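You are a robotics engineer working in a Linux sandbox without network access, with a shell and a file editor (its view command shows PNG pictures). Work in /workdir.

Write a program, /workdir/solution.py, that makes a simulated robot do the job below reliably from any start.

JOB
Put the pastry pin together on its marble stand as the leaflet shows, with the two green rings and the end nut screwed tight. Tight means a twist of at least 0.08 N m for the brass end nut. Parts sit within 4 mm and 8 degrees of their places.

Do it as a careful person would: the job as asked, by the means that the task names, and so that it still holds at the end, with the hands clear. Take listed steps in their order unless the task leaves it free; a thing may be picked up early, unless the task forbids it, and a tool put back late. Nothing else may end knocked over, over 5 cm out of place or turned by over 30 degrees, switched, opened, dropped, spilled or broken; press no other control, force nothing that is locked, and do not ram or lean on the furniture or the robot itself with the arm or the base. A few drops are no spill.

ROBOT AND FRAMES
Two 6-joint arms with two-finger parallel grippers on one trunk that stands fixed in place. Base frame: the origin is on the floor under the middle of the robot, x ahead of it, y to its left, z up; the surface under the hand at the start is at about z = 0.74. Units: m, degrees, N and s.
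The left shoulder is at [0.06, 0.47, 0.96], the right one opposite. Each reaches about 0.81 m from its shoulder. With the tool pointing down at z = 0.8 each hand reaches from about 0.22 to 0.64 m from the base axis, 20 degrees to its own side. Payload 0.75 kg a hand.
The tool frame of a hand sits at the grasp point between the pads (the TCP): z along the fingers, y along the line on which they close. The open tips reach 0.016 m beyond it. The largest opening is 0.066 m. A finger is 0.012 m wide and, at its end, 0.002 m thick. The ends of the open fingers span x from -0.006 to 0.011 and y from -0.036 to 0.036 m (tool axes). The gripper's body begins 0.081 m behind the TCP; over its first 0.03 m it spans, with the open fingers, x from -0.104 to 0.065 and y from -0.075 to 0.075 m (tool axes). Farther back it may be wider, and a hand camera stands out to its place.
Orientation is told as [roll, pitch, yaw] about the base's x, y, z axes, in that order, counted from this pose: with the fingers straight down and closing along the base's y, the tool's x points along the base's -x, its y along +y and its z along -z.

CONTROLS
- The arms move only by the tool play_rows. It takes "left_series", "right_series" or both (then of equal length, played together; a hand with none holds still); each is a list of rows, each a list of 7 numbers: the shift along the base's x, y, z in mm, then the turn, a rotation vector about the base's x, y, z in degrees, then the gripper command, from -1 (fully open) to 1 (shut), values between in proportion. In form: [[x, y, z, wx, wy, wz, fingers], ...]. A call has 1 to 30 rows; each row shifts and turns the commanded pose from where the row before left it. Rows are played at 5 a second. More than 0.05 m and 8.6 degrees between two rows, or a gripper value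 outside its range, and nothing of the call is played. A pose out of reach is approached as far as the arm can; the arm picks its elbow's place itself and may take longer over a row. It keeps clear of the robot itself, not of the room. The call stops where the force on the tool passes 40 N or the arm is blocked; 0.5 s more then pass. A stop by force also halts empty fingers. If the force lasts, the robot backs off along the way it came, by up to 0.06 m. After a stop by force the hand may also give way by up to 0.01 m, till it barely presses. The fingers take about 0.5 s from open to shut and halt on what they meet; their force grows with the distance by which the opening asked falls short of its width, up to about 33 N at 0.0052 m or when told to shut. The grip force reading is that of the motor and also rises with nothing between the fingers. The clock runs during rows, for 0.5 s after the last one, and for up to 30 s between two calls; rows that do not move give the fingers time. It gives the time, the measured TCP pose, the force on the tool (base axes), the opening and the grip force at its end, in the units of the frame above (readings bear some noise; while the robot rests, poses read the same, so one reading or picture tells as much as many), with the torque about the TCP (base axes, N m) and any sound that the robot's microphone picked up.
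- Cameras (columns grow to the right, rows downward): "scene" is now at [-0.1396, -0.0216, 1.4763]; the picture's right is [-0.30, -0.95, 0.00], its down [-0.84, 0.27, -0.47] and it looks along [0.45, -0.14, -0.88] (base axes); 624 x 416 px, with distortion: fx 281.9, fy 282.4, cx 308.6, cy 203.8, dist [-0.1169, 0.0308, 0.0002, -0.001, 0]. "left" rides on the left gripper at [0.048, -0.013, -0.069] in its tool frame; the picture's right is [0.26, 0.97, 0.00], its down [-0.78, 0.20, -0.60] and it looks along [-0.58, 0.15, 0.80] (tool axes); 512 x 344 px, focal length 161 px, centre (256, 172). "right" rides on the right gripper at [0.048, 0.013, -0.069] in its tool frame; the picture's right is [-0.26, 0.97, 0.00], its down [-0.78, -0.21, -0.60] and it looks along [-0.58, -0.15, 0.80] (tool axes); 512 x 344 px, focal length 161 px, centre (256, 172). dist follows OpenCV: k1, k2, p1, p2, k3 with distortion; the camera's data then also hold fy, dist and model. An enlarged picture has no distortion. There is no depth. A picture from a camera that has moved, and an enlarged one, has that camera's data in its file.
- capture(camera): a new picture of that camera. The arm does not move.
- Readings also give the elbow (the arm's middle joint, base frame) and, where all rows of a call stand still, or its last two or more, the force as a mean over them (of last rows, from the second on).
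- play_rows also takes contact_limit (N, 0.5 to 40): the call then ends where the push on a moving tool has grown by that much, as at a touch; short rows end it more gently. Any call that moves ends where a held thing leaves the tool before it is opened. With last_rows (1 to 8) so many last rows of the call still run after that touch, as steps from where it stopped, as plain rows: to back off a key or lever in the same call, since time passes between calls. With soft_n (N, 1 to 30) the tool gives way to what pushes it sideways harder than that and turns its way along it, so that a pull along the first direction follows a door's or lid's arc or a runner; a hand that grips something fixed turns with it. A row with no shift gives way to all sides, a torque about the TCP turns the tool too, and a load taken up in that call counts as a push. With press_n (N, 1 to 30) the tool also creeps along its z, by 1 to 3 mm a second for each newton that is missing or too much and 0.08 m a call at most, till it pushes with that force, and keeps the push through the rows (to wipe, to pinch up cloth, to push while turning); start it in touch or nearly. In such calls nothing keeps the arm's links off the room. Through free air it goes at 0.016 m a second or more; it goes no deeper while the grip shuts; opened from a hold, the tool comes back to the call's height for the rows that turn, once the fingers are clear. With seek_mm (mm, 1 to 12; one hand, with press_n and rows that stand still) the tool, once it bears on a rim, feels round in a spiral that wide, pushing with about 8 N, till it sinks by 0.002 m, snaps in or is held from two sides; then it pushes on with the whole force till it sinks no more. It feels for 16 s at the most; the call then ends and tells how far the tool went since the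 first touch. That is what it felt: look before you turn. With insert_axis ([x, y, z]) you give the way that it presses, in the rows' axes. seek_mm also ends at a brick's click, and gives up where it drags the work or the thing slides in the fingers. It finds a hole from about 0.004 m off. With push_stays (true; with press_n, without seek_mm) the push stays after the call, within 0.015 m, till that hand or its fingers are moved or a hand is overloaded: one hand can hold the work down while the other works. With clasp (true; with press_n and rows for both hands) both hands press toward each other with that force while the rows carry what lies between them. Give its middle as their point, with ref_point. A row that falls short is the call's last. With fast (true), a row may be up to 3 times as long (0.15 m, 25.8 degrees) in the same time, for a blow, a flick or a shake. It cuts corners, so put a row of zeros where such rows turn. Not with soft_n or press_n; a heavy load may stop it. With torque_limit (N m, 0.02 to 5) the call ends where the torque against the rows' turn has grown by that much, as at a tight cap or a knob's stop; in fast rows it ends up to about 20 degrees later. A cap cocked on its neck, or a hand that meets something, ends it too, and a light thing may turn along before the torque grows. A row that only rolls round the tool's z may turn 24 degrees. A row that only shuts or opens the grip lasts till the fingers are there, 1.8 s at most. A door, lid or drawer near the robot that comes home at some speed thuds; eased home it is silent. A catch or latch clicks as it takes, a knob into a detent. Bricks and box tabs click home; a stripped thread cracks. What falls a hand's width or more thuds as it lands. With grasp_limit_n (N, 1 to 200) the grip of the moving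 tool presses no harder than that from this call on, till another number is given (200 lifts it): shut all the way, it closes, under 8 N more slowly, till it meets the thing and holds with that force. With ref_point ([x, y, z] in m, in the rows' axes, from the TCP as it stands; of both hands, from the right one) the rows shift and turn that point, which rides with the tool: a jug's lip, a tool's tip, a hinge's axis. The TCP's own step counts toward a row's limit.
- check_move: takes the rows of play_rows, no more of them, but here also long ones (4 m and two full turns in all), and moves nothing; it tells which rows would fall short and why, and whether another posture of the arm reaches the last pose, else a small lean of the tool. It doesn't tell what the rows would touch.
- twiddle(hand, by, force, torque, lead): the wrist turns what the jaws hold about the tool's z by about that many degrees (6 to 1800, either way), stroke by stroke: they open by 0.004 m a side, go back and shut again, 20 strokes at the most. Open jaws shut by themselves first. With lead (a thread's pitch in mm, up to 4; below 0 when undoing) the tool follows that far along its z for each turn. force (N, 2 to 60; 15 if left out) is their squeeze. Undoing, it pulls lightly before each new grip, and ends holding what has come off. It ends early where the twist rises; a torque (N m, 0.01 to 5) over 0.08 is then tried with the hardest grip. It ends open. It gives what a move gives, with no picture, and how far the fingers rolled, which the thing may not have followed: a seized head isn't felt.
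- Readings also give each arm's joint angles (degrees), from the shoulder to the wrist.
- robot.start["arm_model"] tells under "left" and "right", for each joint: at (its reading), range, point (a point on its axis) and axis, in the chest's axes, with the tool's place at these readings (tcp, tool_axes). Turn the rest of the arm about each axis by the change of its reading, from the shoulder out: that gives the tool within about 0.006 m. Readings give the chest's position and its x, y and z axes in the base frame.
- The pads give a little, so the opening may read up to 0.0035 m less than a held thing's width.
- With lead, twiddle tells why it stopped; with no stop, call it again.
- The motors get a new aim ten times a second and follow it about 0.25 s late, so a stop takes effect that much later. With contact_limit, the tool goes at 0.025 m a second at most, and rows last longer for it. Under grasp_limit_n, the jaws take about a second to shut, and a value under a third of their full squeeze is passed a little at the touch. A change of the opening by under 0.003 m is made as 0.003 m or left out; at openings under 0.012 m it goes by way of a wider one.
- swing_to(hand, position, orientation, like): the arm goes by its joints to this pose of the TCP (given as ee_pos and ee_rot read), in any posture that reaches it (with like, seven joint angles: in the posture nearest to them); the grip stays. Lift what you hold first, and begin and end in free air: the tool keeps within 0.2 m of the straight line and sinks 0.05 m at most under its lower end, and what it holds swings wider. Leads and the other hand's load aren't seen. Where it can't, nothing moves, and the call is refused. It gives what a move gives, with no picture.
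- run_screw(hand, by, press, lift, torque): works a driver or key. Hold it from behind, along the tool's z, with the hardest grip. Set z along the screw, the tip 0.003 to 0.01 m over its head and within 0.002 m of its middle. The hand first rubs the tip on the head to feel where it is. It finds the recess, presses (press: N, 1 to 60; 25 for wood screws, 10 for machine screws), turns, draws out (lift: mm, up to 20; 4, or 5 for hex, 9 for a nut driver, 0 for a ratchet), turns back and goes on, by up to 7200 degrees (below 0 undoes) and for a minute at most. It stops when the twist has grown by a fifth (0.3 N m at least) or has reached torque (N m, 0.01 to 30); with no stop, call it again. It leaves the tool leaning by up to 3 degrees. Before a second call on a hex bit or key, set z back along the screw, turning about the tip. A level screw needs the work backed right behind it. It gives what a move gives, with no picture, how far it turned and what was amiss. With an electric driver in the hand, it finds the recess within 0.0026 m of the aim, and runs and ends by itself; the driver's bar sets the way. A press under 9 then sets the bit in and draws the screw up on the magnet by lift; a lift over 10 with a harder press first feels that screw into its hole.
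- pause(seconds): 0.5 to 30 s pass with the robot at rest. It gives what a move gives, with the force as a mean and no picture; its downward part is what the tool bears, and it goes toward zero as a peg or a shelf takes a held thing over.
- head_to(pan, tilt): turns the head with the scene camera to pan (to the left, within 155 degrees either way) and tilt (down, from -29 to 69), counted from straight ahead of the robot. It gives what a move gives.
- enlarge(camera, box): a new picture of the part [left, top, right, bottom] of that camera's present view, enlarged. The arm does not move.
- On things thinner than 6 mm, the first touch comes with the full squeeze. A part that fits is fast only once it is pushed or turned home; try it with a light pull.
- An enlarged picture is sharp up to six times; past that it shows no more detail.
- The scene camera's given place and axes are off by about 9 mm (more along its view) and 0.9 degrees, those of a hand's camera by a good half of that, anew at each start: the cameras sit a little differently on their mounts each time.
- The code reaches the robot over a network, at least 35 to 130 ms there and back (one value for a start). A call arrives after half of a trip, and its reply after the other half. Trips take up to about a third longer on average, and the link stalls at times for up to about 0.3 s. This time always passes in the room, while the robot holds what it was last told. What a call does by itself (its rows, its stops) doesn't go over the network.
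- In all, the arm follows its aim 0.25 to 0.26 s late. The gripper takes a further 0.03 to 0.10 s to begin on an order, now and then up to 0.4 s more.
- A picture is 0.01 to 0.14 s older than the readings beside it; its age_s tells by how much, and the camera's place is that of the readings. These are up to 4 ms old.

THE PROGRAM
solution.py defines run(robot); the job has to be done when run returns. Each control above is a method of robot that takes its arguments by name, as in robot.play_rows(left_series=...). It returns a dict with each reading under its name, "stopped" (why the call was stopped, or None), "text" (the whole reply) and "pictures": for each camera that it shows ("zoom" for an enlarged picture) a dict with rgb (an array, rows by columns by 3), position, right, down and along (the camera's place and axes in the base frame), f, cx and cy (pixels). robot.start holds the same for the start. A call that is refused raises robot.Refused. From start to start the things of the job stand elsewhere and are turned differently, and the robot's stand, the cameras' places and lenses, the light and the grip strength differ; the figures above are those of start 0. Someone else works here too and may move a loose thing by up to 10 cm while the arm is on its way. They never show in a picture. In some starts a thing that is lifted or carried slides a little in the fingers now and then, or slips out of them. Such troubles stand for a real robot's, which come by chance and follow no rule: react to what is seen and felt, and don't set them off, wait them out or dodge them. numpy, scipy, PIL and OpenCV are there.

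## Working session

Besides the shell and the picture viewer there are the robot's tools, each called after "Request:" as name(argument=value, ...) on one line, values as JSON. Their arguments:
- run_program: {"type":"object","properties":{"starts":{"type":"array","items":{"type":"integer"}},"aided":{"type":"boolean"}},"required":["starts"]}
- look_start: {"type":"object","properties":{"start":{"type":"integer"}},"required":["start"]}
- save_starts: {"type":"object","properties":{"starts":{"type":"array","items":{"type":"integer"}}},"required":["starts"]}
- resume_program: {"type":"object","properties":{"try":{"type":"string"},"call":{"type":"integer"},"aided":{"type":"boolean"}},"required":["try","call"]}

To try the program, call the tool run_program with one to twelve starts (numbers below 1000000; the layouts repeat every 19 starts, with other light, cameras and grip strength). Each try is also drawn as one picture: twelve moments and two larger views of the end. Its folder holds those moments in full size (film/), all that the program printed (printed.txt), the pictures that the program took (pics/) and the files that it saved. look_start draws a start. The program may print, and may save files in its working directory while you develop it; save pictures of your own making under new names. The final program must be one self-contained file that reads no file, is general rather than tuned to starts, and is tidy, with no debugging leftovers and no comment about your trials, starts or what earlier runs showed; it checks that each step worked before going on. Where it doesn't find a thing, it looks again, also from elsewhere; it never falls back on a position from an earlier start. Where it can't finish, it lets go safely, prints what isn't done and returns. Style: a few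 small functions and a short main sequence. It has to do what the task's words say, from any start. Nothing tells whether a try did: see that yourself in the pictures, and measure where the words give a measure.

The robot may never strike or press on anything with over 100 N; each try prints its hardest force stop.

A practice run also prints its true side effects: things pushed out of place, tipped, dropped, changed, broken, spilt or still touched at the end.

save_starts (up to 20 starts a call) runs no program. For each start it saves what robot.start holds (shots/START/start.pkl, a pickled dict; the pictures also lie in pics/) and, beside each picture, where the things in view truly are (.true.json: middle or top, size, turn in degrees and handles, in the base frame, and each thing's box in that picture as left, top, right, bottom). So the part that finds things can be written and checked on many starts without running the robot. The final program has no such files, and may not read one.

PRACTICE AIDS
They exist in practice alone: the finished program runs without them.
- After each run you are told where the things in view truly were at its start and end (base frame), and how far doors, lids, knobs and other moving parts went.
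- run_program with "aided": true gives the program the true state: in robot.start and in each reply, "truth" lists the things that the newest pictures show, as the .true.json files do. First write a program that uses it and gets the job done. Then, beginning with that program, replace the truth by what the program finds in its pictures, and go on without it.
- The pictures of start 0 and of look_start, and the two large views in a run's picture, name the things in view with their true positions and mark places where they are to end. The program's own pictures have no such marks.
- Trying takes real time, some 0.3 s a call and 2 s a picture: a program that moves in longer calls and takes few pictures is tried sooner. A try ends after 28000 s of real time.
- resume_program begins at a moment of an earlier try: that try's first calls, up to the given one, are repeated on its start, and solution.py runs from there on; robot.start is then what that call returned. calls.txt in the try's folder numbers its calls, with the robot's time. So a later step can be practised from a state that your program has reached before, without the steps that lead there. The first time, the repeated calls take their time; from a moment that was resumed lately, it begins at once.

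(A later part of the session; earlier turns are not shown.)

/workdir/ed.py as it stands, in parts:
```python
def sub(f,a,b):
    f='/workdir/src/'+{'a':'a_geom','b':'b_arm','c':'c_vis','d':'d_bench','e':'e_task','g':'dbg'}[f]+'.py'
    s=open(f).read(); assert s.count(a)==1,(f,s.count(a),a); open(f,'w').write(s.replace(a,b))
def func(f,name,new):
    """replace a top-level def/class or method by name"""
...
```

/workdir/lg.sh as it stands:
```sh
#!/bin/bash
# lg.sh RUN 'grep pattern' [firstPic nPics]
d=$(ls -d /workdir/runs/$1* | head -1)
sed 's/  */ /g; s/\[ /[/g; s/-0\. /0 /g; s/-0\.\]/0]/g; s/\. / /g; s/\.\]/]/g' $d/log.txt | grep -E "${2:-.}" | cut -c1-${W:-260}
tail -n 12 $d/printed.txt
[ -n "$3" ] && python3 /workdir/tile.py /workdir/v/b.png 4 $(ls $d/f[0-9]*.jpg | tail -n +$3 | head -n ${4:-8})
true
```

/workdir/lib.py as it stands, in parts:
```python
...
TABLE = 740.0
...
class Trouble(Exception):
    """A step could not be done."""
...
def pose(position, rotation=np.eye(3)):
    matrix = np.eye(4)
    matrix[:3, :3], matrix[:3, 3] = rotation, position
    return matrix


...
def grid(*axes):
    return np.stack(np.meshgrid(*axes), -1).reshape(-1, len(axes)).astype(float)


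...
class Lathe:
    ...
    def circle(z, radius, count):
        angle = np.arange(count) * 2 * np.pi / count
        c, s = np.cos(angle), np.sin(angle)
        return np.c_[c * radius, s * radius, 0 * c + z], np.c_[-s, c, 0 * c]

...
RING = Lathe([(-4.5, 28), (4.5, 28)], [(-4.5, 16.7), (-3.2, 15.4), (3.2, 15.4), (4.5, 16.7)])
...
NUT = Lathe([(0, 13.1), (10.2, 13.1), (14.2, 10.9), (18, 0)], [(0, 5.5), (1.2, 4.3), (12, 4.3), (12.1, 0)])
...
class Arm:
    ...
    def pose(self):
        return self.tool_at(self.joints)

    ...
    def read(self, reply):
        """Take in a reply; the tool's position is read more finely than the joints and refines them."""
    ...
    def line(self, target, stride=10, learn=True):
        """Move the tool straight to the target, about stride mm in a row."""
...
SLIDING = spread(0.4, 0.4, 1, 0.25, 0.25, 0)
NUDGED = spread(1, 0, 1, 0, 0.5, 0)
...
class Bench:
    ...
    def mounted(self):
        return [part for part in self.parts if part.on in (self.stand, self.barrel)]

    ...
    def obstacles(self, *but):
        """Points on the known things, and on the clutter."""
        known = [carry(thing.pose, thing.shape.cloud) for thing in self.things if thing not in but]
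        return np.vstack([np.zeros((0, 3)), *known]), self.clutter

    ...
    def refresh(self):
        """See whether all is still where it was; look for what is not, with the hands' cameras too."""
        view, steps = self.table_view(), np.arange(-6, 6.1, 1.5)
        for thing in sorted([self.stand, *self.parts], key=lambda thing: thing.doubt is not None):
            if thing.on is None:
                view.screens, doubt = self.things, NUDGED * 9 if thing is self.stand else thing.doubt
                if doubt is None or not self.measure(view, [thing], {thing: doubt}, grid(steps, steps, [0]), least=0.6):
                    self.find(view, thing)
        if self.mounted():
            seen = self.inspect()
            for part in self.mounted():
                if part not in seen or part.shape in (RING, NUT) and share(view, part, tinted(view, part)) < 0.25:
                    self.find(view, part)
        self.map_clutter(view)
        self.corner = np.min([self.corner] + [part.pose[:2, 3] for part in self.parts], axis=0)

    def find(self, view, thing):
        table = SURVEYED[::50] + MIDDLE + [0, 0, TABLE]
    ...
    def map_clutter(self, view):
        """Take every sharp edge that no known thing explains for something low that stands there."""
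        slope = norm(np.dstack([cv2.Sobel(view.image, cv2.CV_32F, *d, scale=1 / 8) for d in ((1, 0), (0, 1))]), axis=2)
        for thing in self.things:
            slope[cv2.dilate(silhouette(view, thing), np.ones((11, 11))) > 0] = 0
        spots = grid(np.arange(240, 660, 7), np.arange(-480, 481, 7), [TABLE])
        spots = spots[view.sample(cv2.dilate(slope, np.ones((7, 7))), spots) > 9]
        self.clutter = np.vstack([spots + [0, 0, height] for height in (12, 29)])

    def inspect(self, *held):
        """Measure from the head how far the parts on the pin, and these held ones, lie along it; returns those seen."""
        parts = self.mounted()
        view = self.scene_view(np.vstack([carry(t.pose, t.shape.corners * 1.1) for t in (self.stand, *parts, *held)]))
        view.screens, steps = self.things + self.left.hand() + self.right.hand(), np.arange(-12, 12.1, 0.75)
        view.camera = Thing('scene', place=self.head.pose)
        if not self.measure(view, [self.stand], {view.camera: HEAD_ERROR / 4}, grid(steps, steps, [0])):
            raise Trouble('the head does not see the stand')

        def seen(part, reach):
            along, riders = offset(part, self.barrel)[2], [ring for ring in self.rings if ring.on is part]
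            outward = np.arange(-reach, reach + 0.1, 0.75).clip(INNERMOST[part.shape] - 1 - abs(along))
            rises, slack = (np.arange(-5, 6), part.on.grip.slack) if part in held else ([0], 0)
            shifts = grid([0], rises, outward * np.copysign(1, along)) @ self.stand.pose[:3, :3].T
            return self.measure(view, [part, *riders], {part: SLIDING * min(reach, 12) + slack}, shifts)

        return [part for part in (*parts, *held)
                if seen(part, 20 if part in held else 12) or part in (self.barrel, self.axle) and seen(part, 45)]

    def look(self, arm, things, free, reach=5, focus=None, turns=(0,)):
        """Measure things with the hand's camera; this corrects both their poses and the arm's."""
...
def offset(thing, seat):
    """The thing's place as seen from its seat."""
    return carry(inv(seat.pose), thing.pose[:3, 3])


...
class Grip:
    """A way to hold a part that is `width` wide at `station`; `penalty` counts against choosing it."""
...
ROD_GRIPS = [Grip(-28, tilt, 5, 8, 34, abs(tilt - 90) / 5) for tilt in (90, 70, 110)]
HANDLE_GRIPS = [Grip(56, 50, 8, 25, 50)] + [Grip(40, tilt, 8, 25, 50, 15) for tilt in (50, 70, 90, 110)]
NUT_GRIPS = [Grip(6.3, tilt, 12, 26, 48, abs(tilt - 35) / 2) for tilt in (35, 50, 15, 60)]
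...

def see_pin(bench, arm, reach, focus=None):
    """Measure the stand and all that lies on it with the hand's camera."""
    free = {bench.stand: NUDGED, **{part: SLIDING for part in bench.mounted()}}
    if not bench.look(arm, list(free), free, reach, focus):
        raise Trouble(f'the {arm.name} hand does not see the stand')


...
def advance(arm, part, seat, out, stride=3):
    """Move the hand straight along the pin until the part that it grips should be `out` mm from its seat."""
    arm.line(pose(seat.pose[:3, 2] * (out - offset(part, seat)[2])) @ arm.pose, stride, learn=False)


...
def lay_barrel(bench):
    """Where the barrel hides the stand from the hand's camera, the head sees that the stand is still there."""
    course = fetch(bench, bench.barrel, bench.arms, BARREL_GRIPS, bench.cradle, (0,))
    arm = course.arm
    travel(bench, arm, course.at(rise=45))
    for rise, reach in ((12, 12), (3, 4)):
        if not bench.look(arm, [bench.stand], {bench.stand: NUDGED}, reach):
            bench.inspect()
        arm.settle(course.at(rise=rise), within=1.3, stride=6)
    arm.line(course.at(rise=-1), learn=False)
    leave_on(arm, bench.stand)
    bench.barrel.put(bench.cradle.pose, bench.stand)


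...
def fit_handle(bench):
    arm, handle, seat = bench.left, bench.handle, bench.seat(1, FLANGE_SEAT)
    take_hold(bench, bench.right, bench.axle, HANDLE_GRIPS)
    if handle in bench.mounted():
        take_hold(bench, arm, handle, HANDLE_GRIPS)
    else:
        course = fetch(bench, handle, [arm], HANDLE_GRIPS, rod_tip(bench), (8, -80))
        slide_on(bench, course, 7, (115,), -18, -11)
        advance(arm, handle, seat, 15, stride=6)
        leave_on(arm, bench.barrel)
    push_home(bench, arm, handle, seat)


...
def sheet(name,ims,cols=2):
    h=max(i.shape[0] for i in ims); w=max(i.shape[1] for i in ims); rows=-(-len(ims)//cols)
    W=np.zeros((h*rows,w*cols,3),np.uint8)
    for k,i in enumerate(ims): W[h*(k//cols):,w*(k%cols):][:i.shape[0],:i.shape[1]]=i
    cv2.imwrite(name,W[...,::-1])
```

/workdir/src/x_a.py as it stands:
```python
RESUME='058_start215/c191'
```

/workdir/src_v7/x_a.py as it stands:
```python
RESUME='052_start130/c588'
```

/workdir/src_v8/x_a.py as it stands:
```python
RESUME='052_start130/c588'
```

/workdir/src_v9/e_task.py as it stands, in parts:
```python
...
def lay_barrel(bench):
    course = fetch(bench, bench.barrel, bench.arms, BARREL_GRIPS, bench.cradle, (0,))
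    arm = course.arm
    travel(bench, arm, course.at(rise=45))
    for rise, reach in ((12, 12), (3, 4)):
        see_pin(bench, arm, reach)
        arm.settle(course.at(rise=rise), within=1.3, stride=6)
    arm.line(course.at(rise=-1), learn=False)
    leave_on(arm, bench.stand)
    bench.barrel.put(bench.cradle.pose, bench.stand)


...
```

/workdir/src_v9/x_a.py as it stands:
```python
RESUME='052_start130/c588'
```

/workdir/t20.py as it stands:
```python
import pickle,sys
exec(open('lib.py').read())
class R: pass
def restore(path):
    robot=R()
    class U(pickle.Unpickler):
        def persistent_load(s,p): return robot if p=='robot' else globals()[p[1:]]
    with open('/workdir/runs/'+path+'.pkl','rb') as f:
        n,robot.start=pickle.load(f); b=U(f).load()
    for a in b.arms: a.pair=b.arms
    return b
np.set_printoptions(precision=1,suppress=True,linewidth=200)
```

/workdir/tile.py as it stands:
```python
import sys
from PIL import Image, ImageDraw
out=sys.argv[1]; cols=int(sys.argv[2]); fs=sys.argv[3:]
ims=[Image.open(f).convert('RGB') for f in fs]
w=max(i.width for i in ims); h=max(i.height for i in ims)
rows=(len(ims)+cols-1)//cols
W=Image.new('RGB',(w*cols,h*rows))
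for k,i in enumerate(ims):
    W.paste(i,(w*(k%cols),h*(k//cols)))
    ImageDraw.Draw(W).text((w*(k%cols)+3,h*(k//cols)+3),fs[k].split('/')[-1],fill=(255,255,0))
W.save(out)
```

```bash
cd /workdir && W=220 ./lg.sh 059_start215 | grep -A45 -m1 'STEP fit the loose handle' | grep -v 'scene 0'; ./lg.sh 059_start215 'COURSE|TROUBLE' | tail -40 | head -16
```

```text
[319] STEP fit the loose handle real 446s
[320] COURSE right axle cost 1.4 spin 260 pen 0
[322] f026 right 0.88 right[-0.1 -0.1 0 0 0 0 ] stand[0.1 0.1 0 0 0 0 ] barrel[-0.3 -0.2 -0.4 0 0 0 ] axle[-0.1 0.1 -0.5 0 0 0 ] n ring[0.1 -0.3 0.1 0 0 0 ] n ring[0.2 -0.1 0 0 0 0 ]
[323] settle right [0.7 0.3 2.9]0.2
[324] f027 right 0.83 right[0.1 0 0 0 0 0 ] stand[-0.2 0 0 0 0 -0.1] barrel[-0.2 -0.1 0 0 0 0 ] axle[-0.1 0.1 -0.3 0 0 0 ] n ring[0 -0.1 0.3 0 0 0 ] n ring[0.1 -0.1 0 0 0 0 ]
[326] settle right [-1 1 0.6]0.2 [0 0.9 0.6]0.2
[327] fingers right 0 -> 23.8 32.7
[328] COURSE left rod cost 16.5 spin 250 pen 15
[329] COURSE left loose handle cost 16.1 spin 270 pen 15
[331] f028 left 0.73 left[0 0.1 -0.5 0 0 0 ] handle[-2.3 -0.6 2.3 2.1 -1.5 -0.1]
[332] settle left [0.2 2.3 0.7]0.2
[333] f029 left 0.8 left[0 0 0 0 0 0] handle[-0.1 -0.5 -0.2 -1.9 1.4 0.1]
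[335] settle left [1.9 0.7 -0.2]0.3 [0.8 0.6 -0.2]0.5
[336] fingers left 0 -> 23.6 32.5
[339] f030 left 0.73 handle[-0.7 0.1 0.3 0 0.3 0 ]
[339] f030 left 0.0 left[0 0 0 0 0 0] stand[0 0 0 0 0 0] barrel[0 0 0 0 0 0] axle[0 0 0 0 0 0] n ring[0 0 0 0 0 0] n ring[0 0 0 0 0 0]
[339] TROUBLE the left hand does not see the stand @ see_pin < line_up < slide_on < fit_handle < run < run
[348] COURSE left table cost 16.3 spin 260 pen 15
[350] settle left [-1 0.6 0.6]0.2
[358] search scene loose handle False [384.13 225.47 759.43] [-0.59 -0.8 -0.11]
[359] search left loose handle False [384.13 225.47 759.43] [-0.59 -0.8 -0.11]
[360] search right loose handle False [384.13 225.47 759.43] [-0.59 -0.8 -0.11]
[360] TROUBLE the loose handle is not found @ find < refresh < run < run < <module> < _run_code
[364] search scene loose handle True [383.64 228.3 758.07] [-0.57 -0.81 -0.11]
[365] AXIAL true barrel 4.0 axle -91.0 brass 187.7 | mine 3.4 -90.4 198.2
[365] share 0.59
[365] share 0.87
[365] HEAD | barrel [1.1 0.6 3.4] | axle [0.4 -0.6 -87 ] | green ring [0 -0.1 -81 ] | green ring [0.2 -0.5 87.8]
[366] TRUE [0.525, -0.062, 0.762] 92.0 | barrel [0 0 4] t90 | green [0 -1 -81] t90 | green [0 -1 88] t90 | axle [0 -1 8] t90 | loose [150 -34 280] t96 | brass [72 -41 202] t0
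[366] STEP fit the loose handle real 558s
[367] COURSE right axle cost 1.4 spin 260 pen 0
[369] f033 right 0.89 right[-0.1 0 0.3 0.1 -0.1 0 ] stand[0.1 -0.1 0 0 0 0 ] barrel[-0.4 -0.2 -0.3 0 0 0 ] axle[-0.1 0.2 -0.5 0 0 0 ] n ring[0.1 -0.3 0.2 0 0 0 ] n ring[0.2 -0.1 -0.1 0 0 0 ]
[370] settle right [0.9 0.6 2.1]0.1
[371] f034 right 0.83 right[-0.1 0 -0.1 0 0 0 ] stand[0.2 0.1 0 0 0 0 ] barrel[-0.2 0 0 0 0 0 ] axle[0 0.1 -0.3 0.1 0 0 ] n ring[0 -0.1 0.3 0 0 0 ] n ring[0.1 -0.1 0 0 0 0 ]
[373] settle right [1 0.8 -1.3]0.3 [0.2 0.4 -0.2]0.4
[374] fingers right 0 -> 23.8 33.1
[375] COURSE left rod cost 16.4 spin 250 pen 15
[376] COURSE left loose handle cost 16.3 spin 270 pen 15
[378] f035 left 0.81 left[0 0.1 -0.2 0 0 0 ] handle[-1.1 -1.4 1.5 0.4 -0.2 -0.2]
[549] COURSE left loose handle cost 16.2 spin 260 pen 15
[561] TROUBLE the left hand does not see the stand @ see_pin < line_up < slide_on < fit_handle < run < run
[570] COURSE left table cost 16.1 spin 260 pen 15
[583] COURSE right axle cost 1.4 spin 260 pen 0
[590] COURSE left rod cost 16.5 spin 250 pen 15
[591] COURSE left loose handle cost 16.1 spin 260 pen 15
[601] TROUBLE the left hand does not see the stand @ see_pin < line_up < slide_on < fit_handle < run < run
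[610] COURSE left table cost 16.3 spin 260 pen 15
[623] COURSE right axle cost 1.4 spin 260 pen 0
[630] COURSE left rod cost 16.6 spin 250 pen 15
[631] COURSE left loose handle cost 16.3 spin 260 pen 15
[640] TROUBLE the left hand does not see the stand @ see_pin < line_up < slide_on < fit_handle < run < run
[649] COURSE left table cost 16.1 spin 260 pen 15
[662] COURSE right axle cost 1.4 spin 260 pen 0
[669] COURSE left rod cost 16.4 spin 250 pen 15
[670] COURSE left loose handle cost 16.1 spin 260 pen 15
```

```bash
cd /workdir && cat > e_tmp.py <<'EOF'
from ed import *
func('e','see_pin','''def see_pin(bench, arm, reach, focus=None):
    """Measure the stand and all that lies on it with the hand's camera; where that cannot see it, the head checks."""
    free = {bench.stand: NUDGED, **{part: SLIDING for part in bench.mounted()}}
    if not bench.look(arm, list(free), free, reach, focus) and bench.inspect() != bench.mounted():
        raise Trouble('the pin is not seen where it was')
''')
sub('e','''    """Where the barrel hides the stand from the hand's camera, the head sees that the stand is still there."""
''','')
sub('e','''        if not bench.look(arm, [bench.stand], {bench.stand: NUDGED}, reach):
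            bench.inspect()
''','''        see_pin(bench, arm, reach)
''')
sub('e',"[Grip(40, tilt, 8, 25, 50, 15) for tilt in (50, 70, 90, 110)]","[Grip(40, tilt, 8, 25, 50, 15) for tilt in (50, 70, 90, 110)]")
EOF
python3 e_tmp.py && echo "RESUME='059_start215/c319'" > src/x_a.py && ./mk.sh x_a.py && ls runs/059_start215/*.pkl | head -8
```

```text
runs/059_start215/c197.pkl
runs/059_start215/c245.pkl
runs/059_start215/c319.pkl
runs/059_start215/c366.pkl
runs/059_start215/c409.pkl
runs/059_start215/c453.pkl
runs/059_start215/c494.pkl
runs/059_start215/c539.pkl
```

Request:
resume_program(try="059_start215", call=319, aided=true)

```text
start 215: the program ran to its end; ended at 1089 s after 221 calls; force stops 0; side effects: none; picture: runs/060_start215/film.png
truly, at the start (base frame, m): marble pin stand middle [0.525, -0.062, 0.762], turned -88.0 degrees; pin barrel middle [0.418, -0.014, 0.781], turned -174.0 degrees; green gauge ring middle [0.531, -0.194, 0.744], turned 112.0 degrees; green gauge ring middle [0.39, -0.302, 0.744], turned 111.0 degrees; handled axle middle [0.355, -0.071, 0.766], turned 92.0 degrees; loose pin handle middle [0.529, 0.069, 0.775], turned -8.0 degrees; brass end nut middle [0.446, 0.137, 0.749], turned -76.0 degrees; notched rest middle [0.393, -0.067, 0.754], turned -84.0 degrees; orange gauge ring middle [0.525, 0.165, 0.744], turned -90.0 degrees; tamarind ball middle [0.44, 0.267, 0.755], turned -97.0 degrees; orange gauge ring middle [0.525, -0.295, 0.744], turned -90.0 degrees; coconut tart middle [0.525, 0.267, 0.751], turned -90.0 degrees; coconut tart middle [0.44, 0.343, 0.751], turned -97.0 degrees; coconut drop middle [0.525, 0.343, 0.754], turned -90.0 degrees; pink coconut square middle [0.61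, 0.267, 0.754], turned -83.0 degrees; pastry pin leaflet middle [0.71, -0.07, 0.873], turned -96.0 degrees
truly, at the end (base frame, m): marble pin stand middle [0.548, -0.068, 0.762], turned -93.0 degrees; pin barrel middle [0.548, -0.067, 0.79], turned -3.0 degrees; green gauge ring middle [0.543, -0.151, 0.789], turned -3.0 degrees; green gauge ring middle [0.553, 0.018, 0.789], turned 176.0 degrees; handled axle middle [0.548, -0.077, 0.789], turned -4.0 degrees; loose pin handle middle [0.56, 0.098, 0.787], turned -20.0 degrees; brass end nut middle [0.446, 0.137, 0.749], turned -76.0 degrees; short divider middle [0.352, 0.525, 0.759], turned -90.0 degrees; short divider middle [0.381, 0.525, 0.759], turned -90.0 degrees; short divider middle [0.41, 0.525, 0.759], turned -90.0 degrees; long divider middle [0.439, 0.525, 0.759], turned -90.0 degrees; divider rack middle [0.41, 0.525, 0.747], turned -90.0 degrees; long divider middle [0.468, 0.525, 0.759], turned -90.0 degrees; coconut tart middle [0.44, 0.343, 0.751], turned -97.0 degrees; tamarind ball middle [0.44, 0.267, 0.755], turned -97.0 degrees; coconut drop middle [0.525, 0.343, 0.754], turned -90.0 degrees
While trying to fit the loose handle: the head does not see the stand.
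While trying to move the loose handle aside: the loose handle is not where it was.
While trying to move the loose handle aside: the loose handle is not where it was.
While trying to move the loose handle aside: the loose handle is not where it was.
While trying to move the loose handle aside: the loose handle is not where it was.
While trying to move the loose handle aside: the loose handle is not where it was.
While trying to move the loose handle aside: the loose handle is not where it was.
While trying to move the loose handle aside: the loose handle is not where it was.
While trying to move the loose handle aside: the loose handle is not where it was.
While trying to move the loose handle aside: the loose handle is not where it was.
While trying to move the loose handle aside: the loose handle is not where it was.
While trying to move the loose handle aside: the loose handle is not where it was.
Not done: move the loose handle aside, and the steps after it.
```

```bash
cd /workdir && W=260 ./lg.sh 060_start215 | head -75 | tail -62; python3 tile.py v/b.png 3 $(ls runs/060_start215/f0*.jpg | head -12 | tail -9)
```

```text
[325] STEP fit the loose handle real 211s
[326] COURSE right axle cost 1.4 spin 260 pen 0
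[328] f003 right 0.88 right[-0.1 0 0.2 0 0 0 ] stand[0.2 0 0 0 0 -0.1] barrel[-0.3 -0.3 -0.3 0 0 0 ] axle[0 0.2 -0.3 0 0 0 ] n ring[0.1 -0.3 0.1 0 0 0 ] n ring[0.2 -0.1 0 0 0 0 ]
[331] settle right [-0.6 1.4 2.7]0.5 [0.2 1.2 2.9]0.3 [-0.9 0.1 -1.5]0.2
[332] f004 right 0.86 right[0.1 0 -0.1 0 0 0 ] stand[-0.4 0.1 0 0 0 0 ] barrel[-0.2 0 -0.1 0.1 0 0 ] axle[0 0.1 -0.4 0 0.1 0 ] n ring[0 -0.1 0.4 0 0 0 ] n ring[0 0 0 0 0 0]
[333] settle right [-0.3 -0.2 0.7]0.3
[334] fingers right 0 -> 23.8 32.9
[335] COURSE left rod cost 16.5 spin 250 pen 15
[336] COURSE left loose handle cost 16.1 spin 270 pen 15
[338] f005 left 0.73 left[0 0.1 -0.6 0 0 0 ] handle[-2.7 -1.1 2.5 2.2 -1.6 -0.6]
[339] settle left [0.5 0.3 -1.6]0.1
[340] f006 left 0.82 left[0 0 0 0 0 0] handle[0 -0.2 0 -2.1 1.4 0.5]
[342] settle left [1.7 -1.6 -0.1]0.1 [0.2 -0.8 0.4]0.1
[343] fingers left 0 -> 23.4 33.4
[346] f007 left 0.71 handle[0.6 0 -0.1 0 0.5 0 ]
[346] f007 left 0.0 left[0 0 0 0 0 0] stand[0 0 0 0 0 0] barrel[0 0 0 0 0 0] axle[0 0 0 0 0 0] n ring[0 0 0 0 0 0] n ring[0 0 0 0 0 0]
[347] f008 scene 0.87 scene[0.4 -0.2 -0.4 0 0 0 ]
[347] f008 scene 0.83 barrel[0.7 0.6 0.3 -0.1 0.1 0 ]
[347] f008 scene 0.78 axle[-0.2 -0.5 0.7 0 -0.5 0 ]
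[347] f008 scene 0.79 n ring[-0.2 0.1 -0.4 0.1 0 0 ]
[347] f008 scene 0.95 n ring[-0.2 0.1 0.1 0.2 0.1 0 ]
[347] ERR pre loose handle [-1.2 0.3 0 ] tilt 89 89.1 yaw 91.0 92.1 at [41 105.1 225.6]
[347] ERR post loose handle [-1.2 0.3 0 ] tilt 89 89.1 yaw 91.0 92.1 at [41 105.1 225.6]
[347] AXIAL true barrel 4.0 axle -90.0 brass 187.6 | mine 3.5 -89.7 197.9
[354] settle left [0.5 0.7 1.6]0.2 [-0.3 -0.9 1.7]0.2 [0.5 -1.8 3.4]0.2 [0.6 -1.5 1.1]0.1 [0.5 -1 0.9]0.1 [0.3 -0.6 1 ]0.2 [0 0 -0.7]0.3
[355] f009 scene 0.91 scene[0.6 -0.1 -0.8 0 0 0 ]
[355] f009 scene 0.82 barrel[-0.3 -0.4 -0.1 0 0 0 ]
[355] f009 scene 0.84 axle[-0.3 -0.4 -0.3 0.2 -0.2 0 ]
[355] f009 scene 0.8 n ring[-0.1 0 -0.1 0 0 0 ]
[355] f009 scene 0.91 n ring[-0.2 0.1 0 0.1 0.1 0 ]
[355] f009 scene 0.72 handle[-0.6 0 0.4 0 0.3 -0.1]
[355] ERR pre loose handle [-0.6 -0.1 0.3] tilt 90 90.1 yaw 93.0 91.4 at [-0.7 0.1 216.1]
[355] ERR post loose handle [-0.5 0.1 0.9] tilt 90 89.8 yaw 93.0 91.6 at [-0.7 0.1 216.1]
[355] AXIAL true barrel 4.0 axle -90.0 brass 187.6 | mine 3.4 -90.0 198.0
[355] SEATED loose handle [1.1 2 6.7]
[362] settle left [1.8 1.3 -0.6]0.2 [1.2 0.8 0 ]0.2 [-0.1 1.2 -1.1]0.3 [2.4 -1.7 2 ]0.6 [1.4 -1.3 1.6]0.3 [1.3 -1.2 1.5]0.3 [1.2 -1.2 1.3]0.2
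[364] f010 scene 0.91 scene[-0.2 0 -0.2 -0.1 0 0.1]
[364] f010 scene 0.83 barrel[-0.2 -0.1 0.2 0.1 -0.1 0 ]
[364] f010 scene 0.87 axle[-0.3 0 3.7 0 -0.1 0 ]
[364] f010 scene 0.79 n ring[-0.1 0.1 -0.1 0 0 0 ]
[364] f010 scene 0.95 n ring[-0.1 0 0 0 -0.1 0 ]
[364] f010 scene 0.79 handle[0.9 -0.4 -2.8 0 -5 0 ]
[364] ERR pre loose handle [0.3 0.2 1.3] tilt 96 89.8 yaw 104.0 91.1 at [-1.9 -1.9 193.1]
[364] ERR post loose handle [0.1 0.6 0.5] tilt 96 94.5 yaw 104.0 89.3 at [-1.9 -1.9 193.1]
[364] AXIAL true barrel 4.0 axle -92.0 brass 187.6 | mine 3.6 -86.3 197.7
[364] SEATED loose handle [1.9 2.6 -19.7]
[365] ADVANCE loose handle [-2.4 -0.6 64.1] 15 moved [16.6 -20.4 -0.9]
[370] DRAG left [1.1 -43.5 -0.2] [24.8 -16.1 -0.6]
[371] f011 scene 0.37 scene[-4.8 1.5 1.4 0.1 0.5 0 ]
[371] TROUBLE the head does not see the stand @ inspect < inspect < push_home < fit_handle < run < run
[387] f012 scene 0.33 stand[6.3 -4.2 0 0 0 -0.9]
[387] search scene stand True [543.19 -84.04 740 ] [0.07 1 0 ]
[387] f012 scene 0.88 nd nut[-0.1 -0.7 0 0 0 0 ]
[388] f013 scene 0.87 scene[-0.5 0 -0.2 0 0 0.1]
[388] f013 scene 0.83 barrel[0.2 0.1 -2.7 0.1 -0.1 0 ]
[388] f013 scene 0.56 axle[0.6 -0.1 -11.7 0.1 0.4 0 ]
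[388] f013 scene 0.33 handle[0 0 -0.4 0 0.1 0 ]
[388] f013 scene 0.78 n ring[0 -0.1 0 -0.1 0 0 ]
[388] f013 scene 0.91 n ring[0.1 -0.1 0 0 -0.2 0 ]
[388] AXIAL true barrel 1.0 axle -102.0 brass 187.7 | mine 0.9 -97.9 198.2
[388] search scene loose handle True [580.25 53.26 759.51] [0.07 1 -0.07]
[388] share 0.66
```

View /workdir/v/b.png

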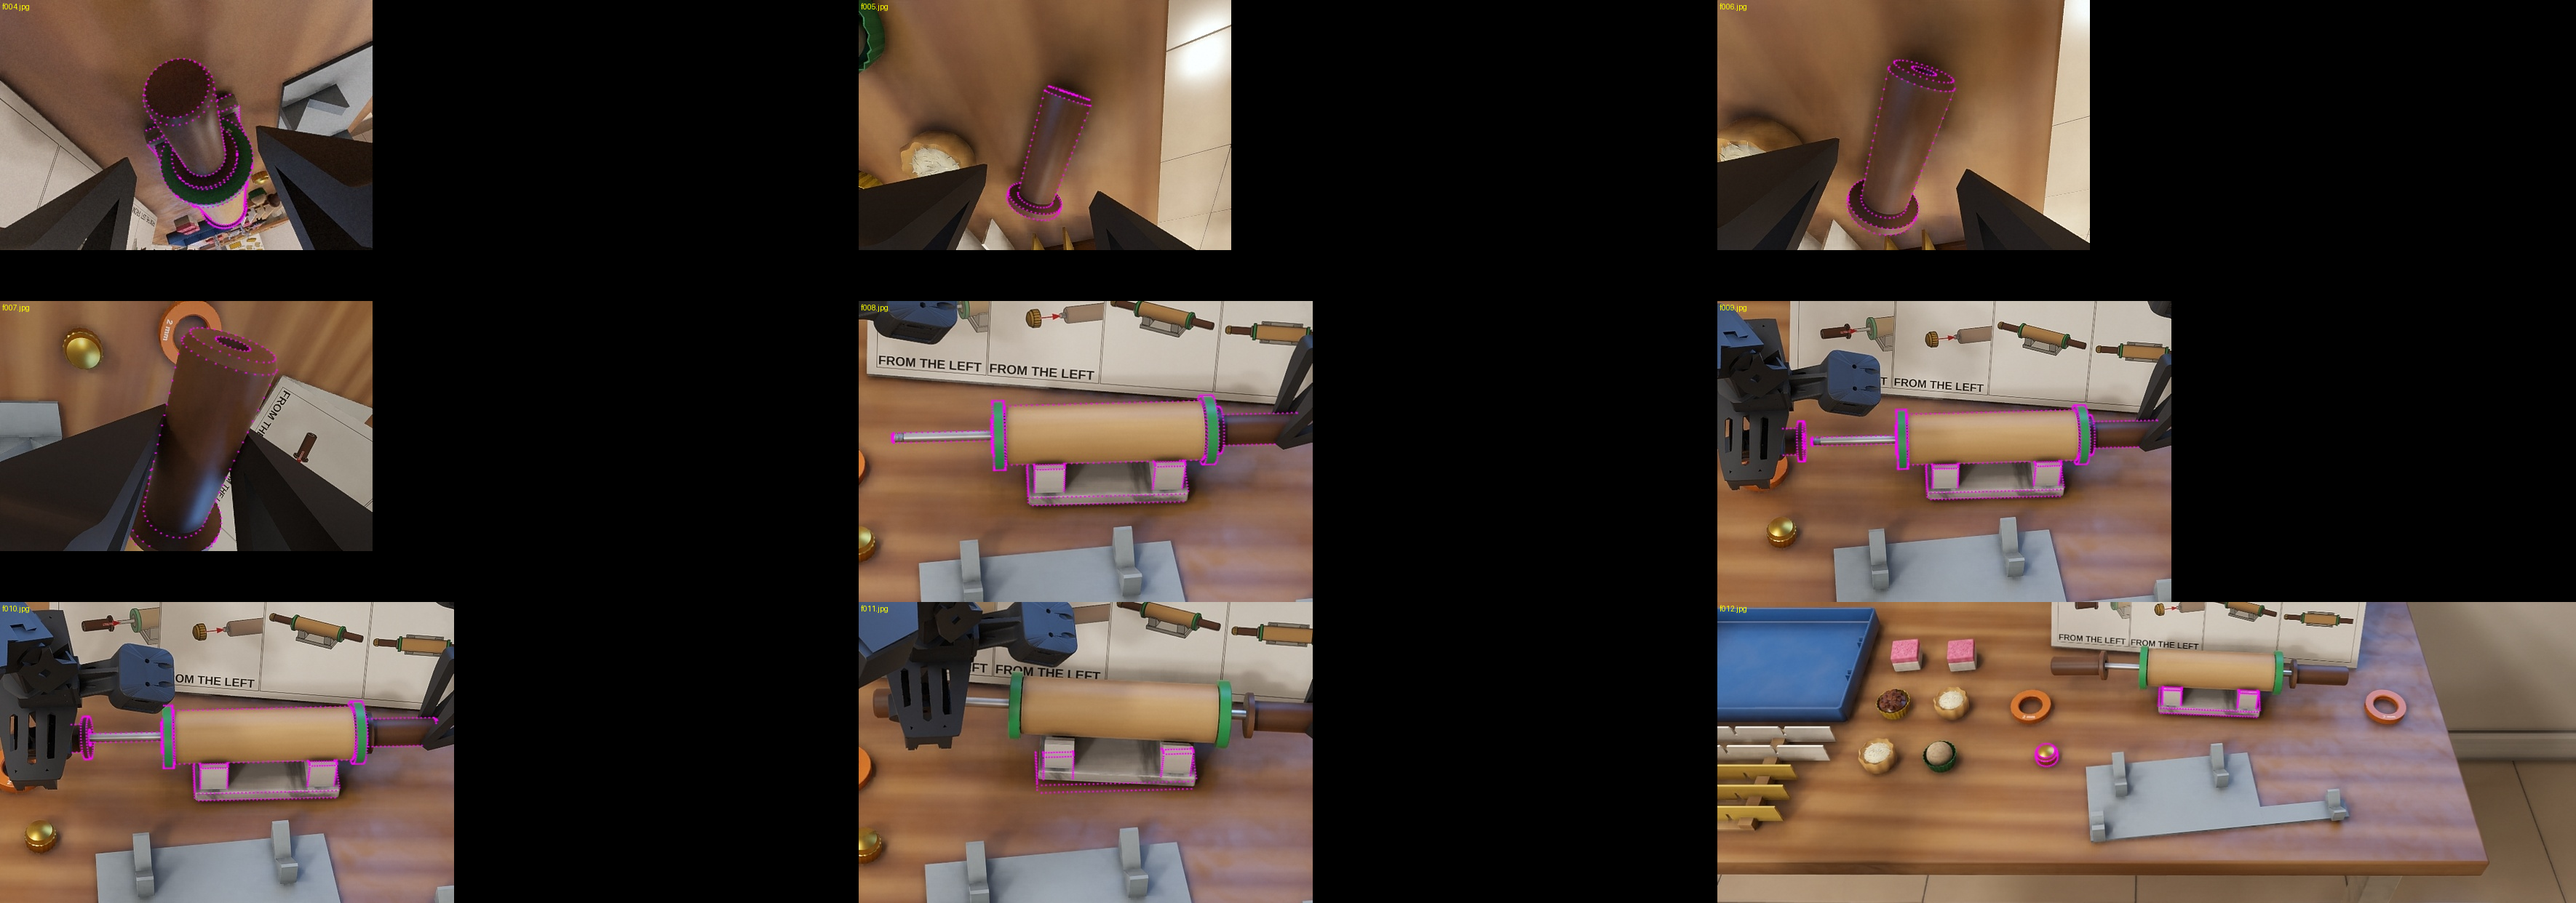

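```bash
cd /workdir && for d in runs/058_start* runs/057_start*; do grep -h -B1 -A1 'ADVANCE loose' $d/log.txt | sed 's/  */ /g' | cut -c1-110 | tr '\n' ';'; echo; done; cat > t25.py <<'EOF'
exec(open('t20.py').read())
import glob,json
ims=[]
for run in ('058_start215/c191','058_start216/c89','058_start1002/c72','058_start217/c13'):
    try: b=restore(run)
    except Exception as e: print(e); continue
    im=np.full((450,1000,3),255,np.uint8)
    px=lambda p:(int(500-p[1]),int(680-p[0]))
    for p in b.clutter: cv2.circle(im,px(p),2,(255,0,0),-1)
    for p in b.obstacles()[0]: cv2.circle(im,px(p),1,(0,0,0),-1)
    cv2.line(im,px([b.corner[0],500]),px([b.corner[0],-500]),(0,160,0),1)
    ims.append(im)
sheet('v/b.png',ims,2)
EOF
python3 t25.py
```

```text
[387] SEATED loose handle [ -0.2 0.2 -17.4];[388] ADVANCE loose handle [-1.3 -2.1 62.6] 15 moved [ 4.3 -47. 1.3];[390] DRAG left [ 1.5 -15.3 0. ] [ 1.2 -14.9 0.4];
[305] SEATED loose handle [ 0.6 0.7 -17.7];[306] ADVANCE loose handle [-1.5 -1.5 60.8] 15 moved [ -0.3 -43.1 1.1];[308] DRAG left [ -0.6 -17.7 0. ] [ -0.4 -17.3 0.5];
[393] SEATED loose handle [ -1.2 0.1 -16.9];[394] ADVANCE loose handle [-0.5 -0.7 64.1] 15 moved [ -3.9 -49.6 -0.3];[397] DRAG left [ -1.1 -14.4 -0. ] [ -0.2 -13.4 -1. ];
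[307] SEATED loose handle [ 0.9 -4. -17.8];[308] ADVANCE loose handle [ 0.1 -2.5 62.2] 15 moved [ 6.9 -43.7 -1.1];[311] DRAG left [ 2.5 -17.8 0. ] [ 2.6 -17.1 -0.8];
[308] SEATED loose handle [ 0.7 -0.6 -16.8];[309] ADVANCE loose handle [-0.7 1.2 63. ] 15 moved [ -0.7 -46. -0.5];[311] DRAG left [ -0.4 -17. -0.1] [ -0.9 -16.9 -0.2];

[570] SEATED loose handle [ -1. -0.3 -18. ];[571] ADVANCE loose handle [-1.2 -1.7 62.2] 15 moved [ -1.2 -46.9 0.1];[573] DRAG left [ -0.3 -15.3 0. ] [ 0.3 -14.6 -0.3];
[301] SEATED loose handle [ -0.8 0.5 -21.7];[302] ADVANCE loose handle [-0.6 -1.3 60.9] 15 moved [ 12.1 -45.2 -0.2];[304] DRAG left [ 3.7 -13.6 0.1] [ 4. -13.6 -0.1];
[298] SEATED loose handle [ 0.2 0.8 -17.4];[299] ADVANCE loose handle [-0. -0.8 62.3] 15 moved [ 4. -46.5 0.2];[301] DRAG left [ 1.3 -15.6 -0.1] [ 0.7 -15.9 -0.4];
[354] SEATED loose handle [ 0.1 0.1 -18.9];[355] ADVANCE loose handle [-1. -1.5 59.9] 15 moved [ 0.2 -44.7 1.2];[357] DRAG left [ 0.2 -15.2 0.2] [ 0.4 -14.6 -0.1];
[332] SEATED loose handle [ -1.1 -0.2 -19.2];[333] ADVANCE loose handle [-1.9 0.1 61.3] 15 moved [ 5. -44.5 -0.4];[335] DRAG left [ 1.7 -16.4 0.1] [ 1.2 -15.9 -0.6];
[289] SEATED loose handle [ 0.1 0.5 -18.9];[290] ADVANCE loose handle [-0.4 -0.3 60.9] 15 moved [ -2.5 -43.4 -1.2];[292] DRAG left [ -0.7 -17.3 0. ] [ -0.2 -17.1 -0.7];
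[382] SEATED loose handle [ -1.1 -1.2 -17.7];[383] ADVANCE loose handle [-0.5 -1.7 61.4] 15 moved [ -3.2 -43.7 -0.9];[386] DRAG left [ -1.4 -17.6 -0. ] [ -0.8 -17.1 -0.8];
[368] SEATED loose handle [ -0.4 -1.2 -17.4];[369] ADVANCE loose handle [ 1.3 -1.1 60.6] 15 moved [ 10.8 -42.6 0.9];[374] DRAG left [ 3.4 -16.3 0.1] [ 5.2 -14.9 0.2];
[260] SEATED loose handle [ -1.2 0.1 -20.8];[261] ADVANCE loose handle [-0.4 0.4 59.7] 15 moved [ -0.6 -43.1 -0.4];[263] DRAG left [ -0. -16.7 0.1] [ 0.3 -16. -0.6];
```

View /workdir/v/b.png

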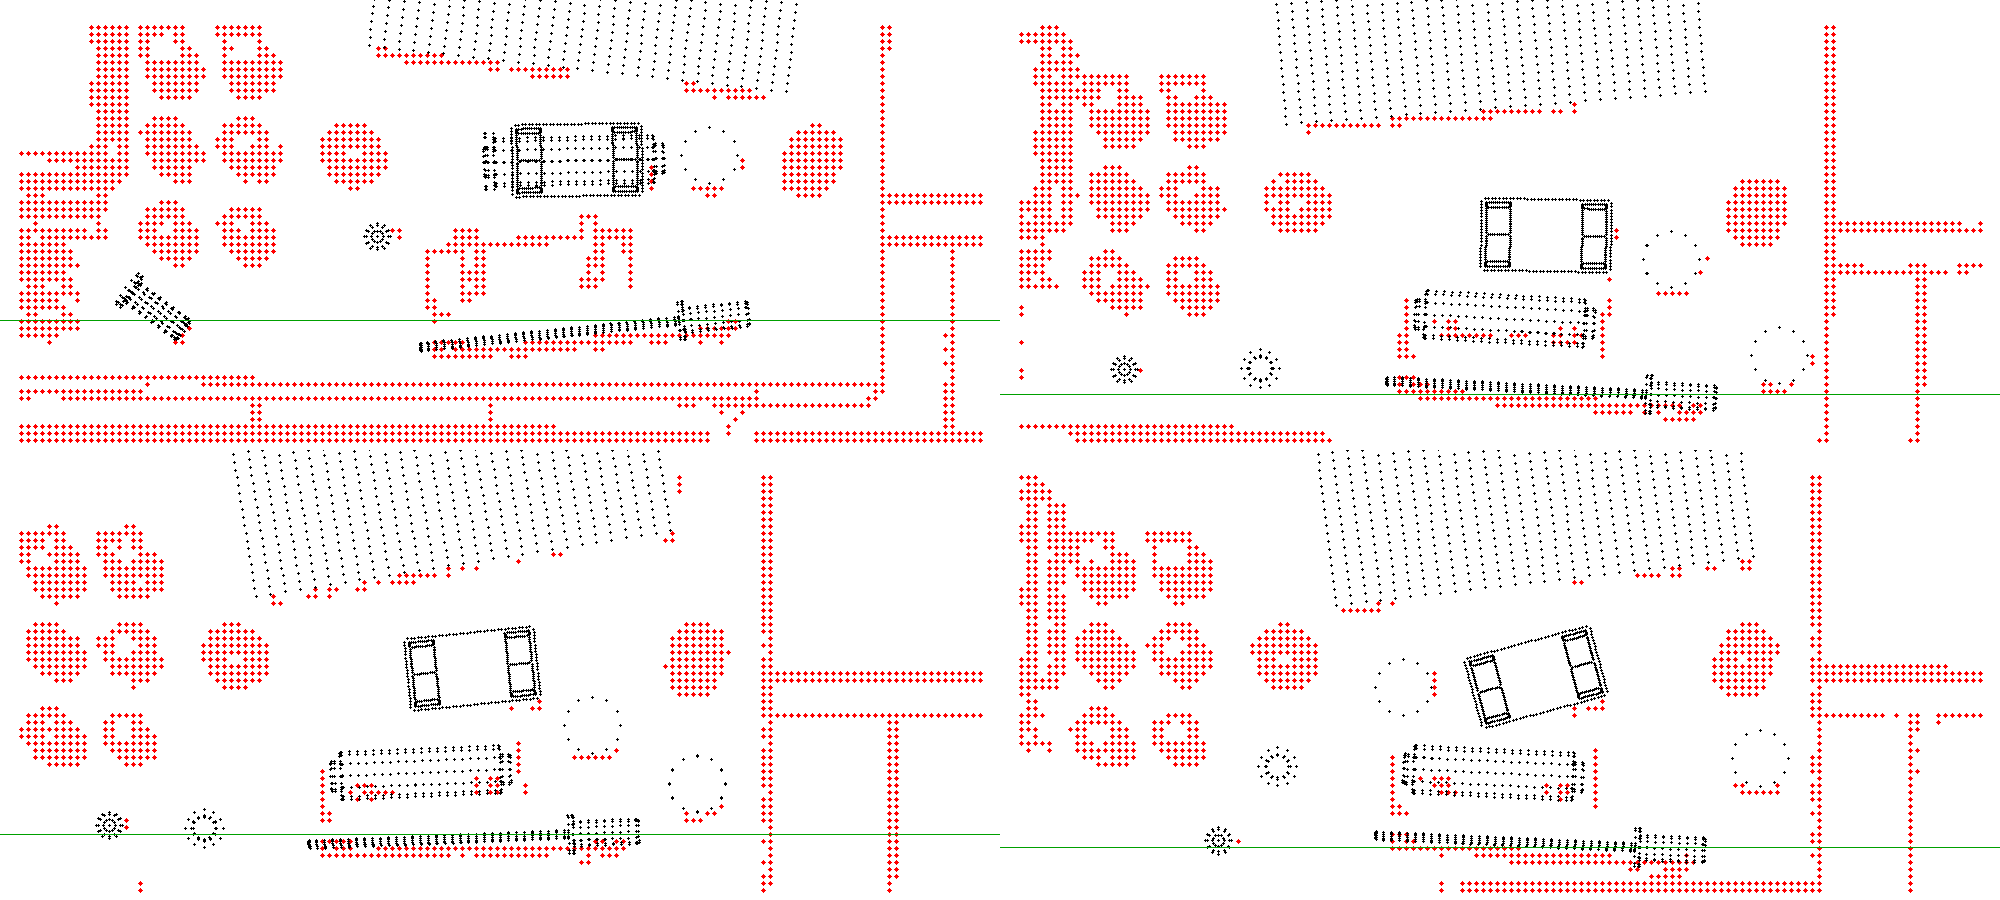

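```bash
cd /workdir && cat > e_tmp.py <<'EOF'
from ed import *
sub('d',"""        self.map_clutter(view)
        self.corner = np.min([self.corner] + [part.pose[:2, 3] for part in self.parts], axis=0)
""","""        self.corner = np.min([self.corner] + [part.pose[:2, 3] for part in self.parts], axis=0)
        self.map_clutter(view)
""")
sub('d',"grid(np.arange(240, 660, 7), np.arange(-480, 481, 7), [TABLE])","grid(np.arange(self.corner[0] - 20, 660, 7), np.arange(-480, 481, 7), [TABLE])")
sub('d',"or part in (self.barrel, self.axle) and seen(part, 45)]","or part.shape not in (RING, NUT) and seen(part, 50)]")
sub('e',"""        advance(arm, handle, seat, 15, stride=6)
""","""        for out in (48, 32, 15):
            advance(arm, handle, seat, out, stride=5)
            if norm(offset(handle, seat) - [0, 0, out]) > 8:
                raise Trouble('the handle jams on the rod')
""")
EOF
python3 e_tmp.py && ./mk.sh x_a.py && cat src/x_a.py src/x_drop2.py
```

```text
RESUME='059_start215/c319'
DONE=[]; _follow=Arm.follow; NAMES=['barrel','green ring','axle','loose handle','end nut']
PICK={}; KEYS=(3691,3336,3327,3076,4248,3555)
def follow(s,path,learn=True):
    key=PICK.setdefault('k',round(s.robot.start['left_ee_pos'][0]*1e4))
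    if key in KEYS and s.load and s.load.name not in DONE and sys._getframe(1).f_code.co_name=='travel' and sys._getframe(2).f_code.co_name in('line_up','lay_barrel'):
        if s.load.name==NAMES[key%6]:
            DONE.append(s.load.name); _follow(s,path[:max(1,int(len(path)*(0.4+0.1*(key//6%7))))],False)
            log('STEP DROP',s.load.name,s.load.pose[:3,3].round())
            s.order('play_rows',**{s.name+'_series':[[0]*6+[-1.0]]*3+[[0,0,20,0,0,0,-1.0]]*3+[[0]*6+[1.0]]*3})
            s.sent=shift(z=60)@s.sent
            raise Trouble('dropped on purpose')
    _follow(s,path,learn)
Arm.follow=follow
```

Request:
resume_program(try="059_start215", call=319, aided=true)

```text
start 215: the program ran to its end; ended at 1164 s after 257 calls; force stops 0; side effects: none; picture: runs/061_start215/film.png
truly, at the start (base frame, m): marble pin stand middle [0.525, -0.062, 0.762], turned -88.0 degrees; pin barrel middle [0.418, -0.014, 0.781], turned -174.0 degrees; green gauge ring middle [0.531, -0.194, 0.744], turned 112.0 degrees; green gauge ring middle [0.39, -0.302, 0.744], turned 111.0 degrees; handled axle middle [0.355, -0.071, 0.766], turned 92.0 degrees; loose pin handle middle [0.529, 0.069, 0.775], turned -8.0 degrees; brass end nut middle [0.446, 0.137, 0.749], turned -76.0 degrees; notched rest middle [0.393, -0.067, 0.754], turned -84.0 degrees; orange gauge ring middle [0.525, 0.165, 0.744], turned -90.0 degrees; tamarind ball middle [0.44, 0.267, 0.755], turned -97.0 degrees; orange gauge ring middle [0.525, -0.295, 0.744], turned -90.0 degrees; coconut tart middle [0.525, 0.267, 0.751], turned -90.0 degrees; coconut tart middle [0.44, 0.343, 0.751], turned -97.0 degrees; coconut drop middle [0.525, 0.343, 0.754], turned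 -90.0 degrees; pink coconut square middle [0.61, 0.267, 0.754], turned -83.0 degrees; pastry pin leaflet middle [0.71, -0.07, 0.873], turned -96.0 degrees
truly, at the end (base frame, m): marble pin stand middle [0.524, -0.062, 0.762], turned -88.0 degrees; pin barrel middle [0.525, -0.065, 0.79], turned 2.0 degrees; green gauge ring middle [0.527, -0.149, 0.789], turned 2.0 degrees; green gauge ring middle [0.522, 0.02, 0.789], turned -178.0 degrees; handled axle middle [0.524, -0.061, 0.789], turned 2.0 degrees; loose pin handle middle [0.521, 0.061, 0.788], turned -178.0 degrees; brass end nut middle [0.52, 0.105, 0.789], turned 2.0 degrees; short divider middle [0.352, 0.525, 0.759], turned -90.0 degrees; short divider middle [0.381, 0.525, 0.759], turned -90.0 degrees; short divider middle [0.41, 0.525, 0.759], turned -90.0 degrees; long divider middle [0.439, 0.525, 0.759], turned -90.0 degrees; divider rack middle [0.41, 0.525, 0.747], turned -90.0 degrees; long divider middle [0.468, 0.525, 0.759], turned -90.0 degrees; coconut tart middle [0.44, 0.343, 0.751], turned -97.0 degrees; tamarind ball middle [0.44, 0.267, 0.755], turned -97.0 degrees; coconut drop middle [0.525, 0.343, 0.754], turned -90.0 degrees
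The pin is together; the nut took a twist of 0.32 N m.
```

```bash
cd /workdir && W=200 ./lg.sh 061_start215 'STEP|TROUBLE|COURSE|HEAD|TRUE|AXIAL|ADVANCE|SEATED' | cut -c1-200; for d in runs/058_start* runs/057_start*; do grep -h -E 'AXIAL' $d/log.txt | tail -1 | sed 's/  */ /g'; done
```

```text
[324] AXIAL true barrel 4.0 axle -90.0 brass 187.7 | mine 3.5 -89.7 197.9
[324] HEAD | barrel [1.1 0.5 3.5] | axle [0.3 -0.6 -86.2] | green ring [0 0 -81] | green ring [0 -0.5 87.9]
[325] TRUE [0.525, -0.062, 0.762] 92.0 | barrel [0 0 4] t90 | green [0 -1 -81] t90 | green [0 -1 88] t90 | axle [0 -1 9] t90 | loose [140 -34 426] t96 | brass [72 -41 202] t0
[325] STEP fit the loose handle real 6s
[326] COURSE right axle cost 1.4 spin 260 pen 0
[333] COURSE left rod cost 1.4 spin 270 pen 0
[334] COURSE left loose handle cost 7.1 spin 270 pen 0
[351] AXIAL true barrel 4.0 axle -91.0 brass 187.5 | mine 3.3 -90.2 198.5
[351] SEATED loose handle [-1.5 1.1 3.2]
[358] AXIAL true barrel 4.0 axle -91.0 brass 187.5 | mine 3.5 -90.1 198.4
[358] SEATED loose handle [-0.8 -1.4 -17.8]
[359] ADVANCE loose handle [-0.1 -2.2 62.1] 48 moved [0.1 -12.7 0.3]
[360] ADVANCE loose handle [-0.2 -1.9 49.4] 32 moved [0.1 -15.8 0.5]
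[361] ADVANCE loose handle [0.3 -1.6 33.6] 15 moved [0.4 -16 -0.5]
[364] AXIAL true barrel 4.0 axle -91.0 brass 187.5 | mine 3.6 -90.4 198.4
[379] AXIAL true barrel 4.0 axle -91.0 brass 187.6 | mine 3.6 -90.7 197.9
[379] HEAD | barrel [0.8 0.1 3.6] | axle [-0.6 -1.7 -87.1] | loose handle [2.4 0.1 92.8] | green ring [-1 -1.1 -81.4] | green ring [-0.2 -0.8 87.9]
[380] TRUE [0.525, -0.062, 0.762] 92.0 | barrel [0 0 4] t90 | green [0 -1 -81] t90 | green [0 -1 88] t90 | axle [0 -1 8] t90 | loose [0 -2 129] t90 | brass [72 -41 202] t0
[380] STEP screw the nut tight real 138s
[381] COURSE right axle cost 1.4 spin 260 pen 0
[400] COURSE left rod cost 2.1 spin 260 pen 0.0
[401] COURSE left end nut cost 1.9 spin 60 pen 0.0
[421] AXIAL true barrel 4.0 axle -90.0 brass 172.1 | mine 4.4 -90.6 172.4
[421] SEATED end nut [-0.5 -1.5 2.4]
[422] ADVANCE end nut [-0.5 -1.5 2.4] -3.5 moved [0.6 -4.1 -1.3]
[452] AXIAL true barrel 5.0 axle -89.0 brass 167.1 | mine 6.6 -86.7 166.5
[453] ADVANCE end nut [-1.7 -2 -3.5] 6 moved [-0.9 6.7 0.2]
[454] AXIAL true barrel 12.0 axle -90.0 brass 167.1 | mine 12.9 -86.6 166.9
[560] AXIAL true barrel -3.0 axle -91.0 brass 160.1 | mine -1.5 -86.6 159.4
[560] SEATED end nut [-0.1 0.2 -0.6]
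[575] AXIAL true barrel -3.0 axle -91.0 brass 161.1 | mine -1.5 -91.7 159.2
[575] HEAD | barrel [0 -0.8 -1.5] | axle [-0.2 -1.7 -93.2] | loose handle [0.4 -2.3 87.6] | end nut [0.9 -1.2 157.7] | green ring [0 -2.3 -86.9] | green ring [-0.9 -2.1 82.1]
[576] TRUE [0.524, -0.062, 0.762] 92.0 | barrel [-1 0 -3] t90 | green [0 -1 -87] t90 | green [-1 -1 82] t90 | axle [0 -1 1] t90 | loose [-1 -2 123] t90 | brass [-2 -1 167] t90
[576] STEP None real 911s
The pin is together; the nut took a twist of 0.32 N m.
[619] AXIAL true barrel -1.0 axle -90.0 brass 160.9 | mine -0.3 -91.2 160.1
[551] AXIAL true barrel 0.0 axle -90.0 brass 161.2 | mine -0.7 -90.1 161.5
[585] AXIAL true barrel -2.0 axle -89.9 brass 160.5 | mine -1.6 -90.5 161.1
[643] AXIAL true barrel -2.0 axle -89.9 brass 161.4 | mine -0.9 -90.5 160.8
[530] AXIAL true barrel 0.0 axle -91.0 brass 160.0 | mine -0.7 -90.4 160.6
[781] AXIAL true barrel 0.0 axle -90.0 brass 161.0 | mine -0.4 -90.3 161.3
[492] AXIAL true barrel 0.0 axle -89.9 brass 160.8 | mine -0.1 -90.2 161.7
[540] AXIAL true barrel 2.0 axle -90.0 brass 161.5 | mine 1.4 -89.9 161.8
[574] AXIAL true barrel 0.0 axle -91.0 brass 160.0 | mine -0.7 -90.0 161.7
```

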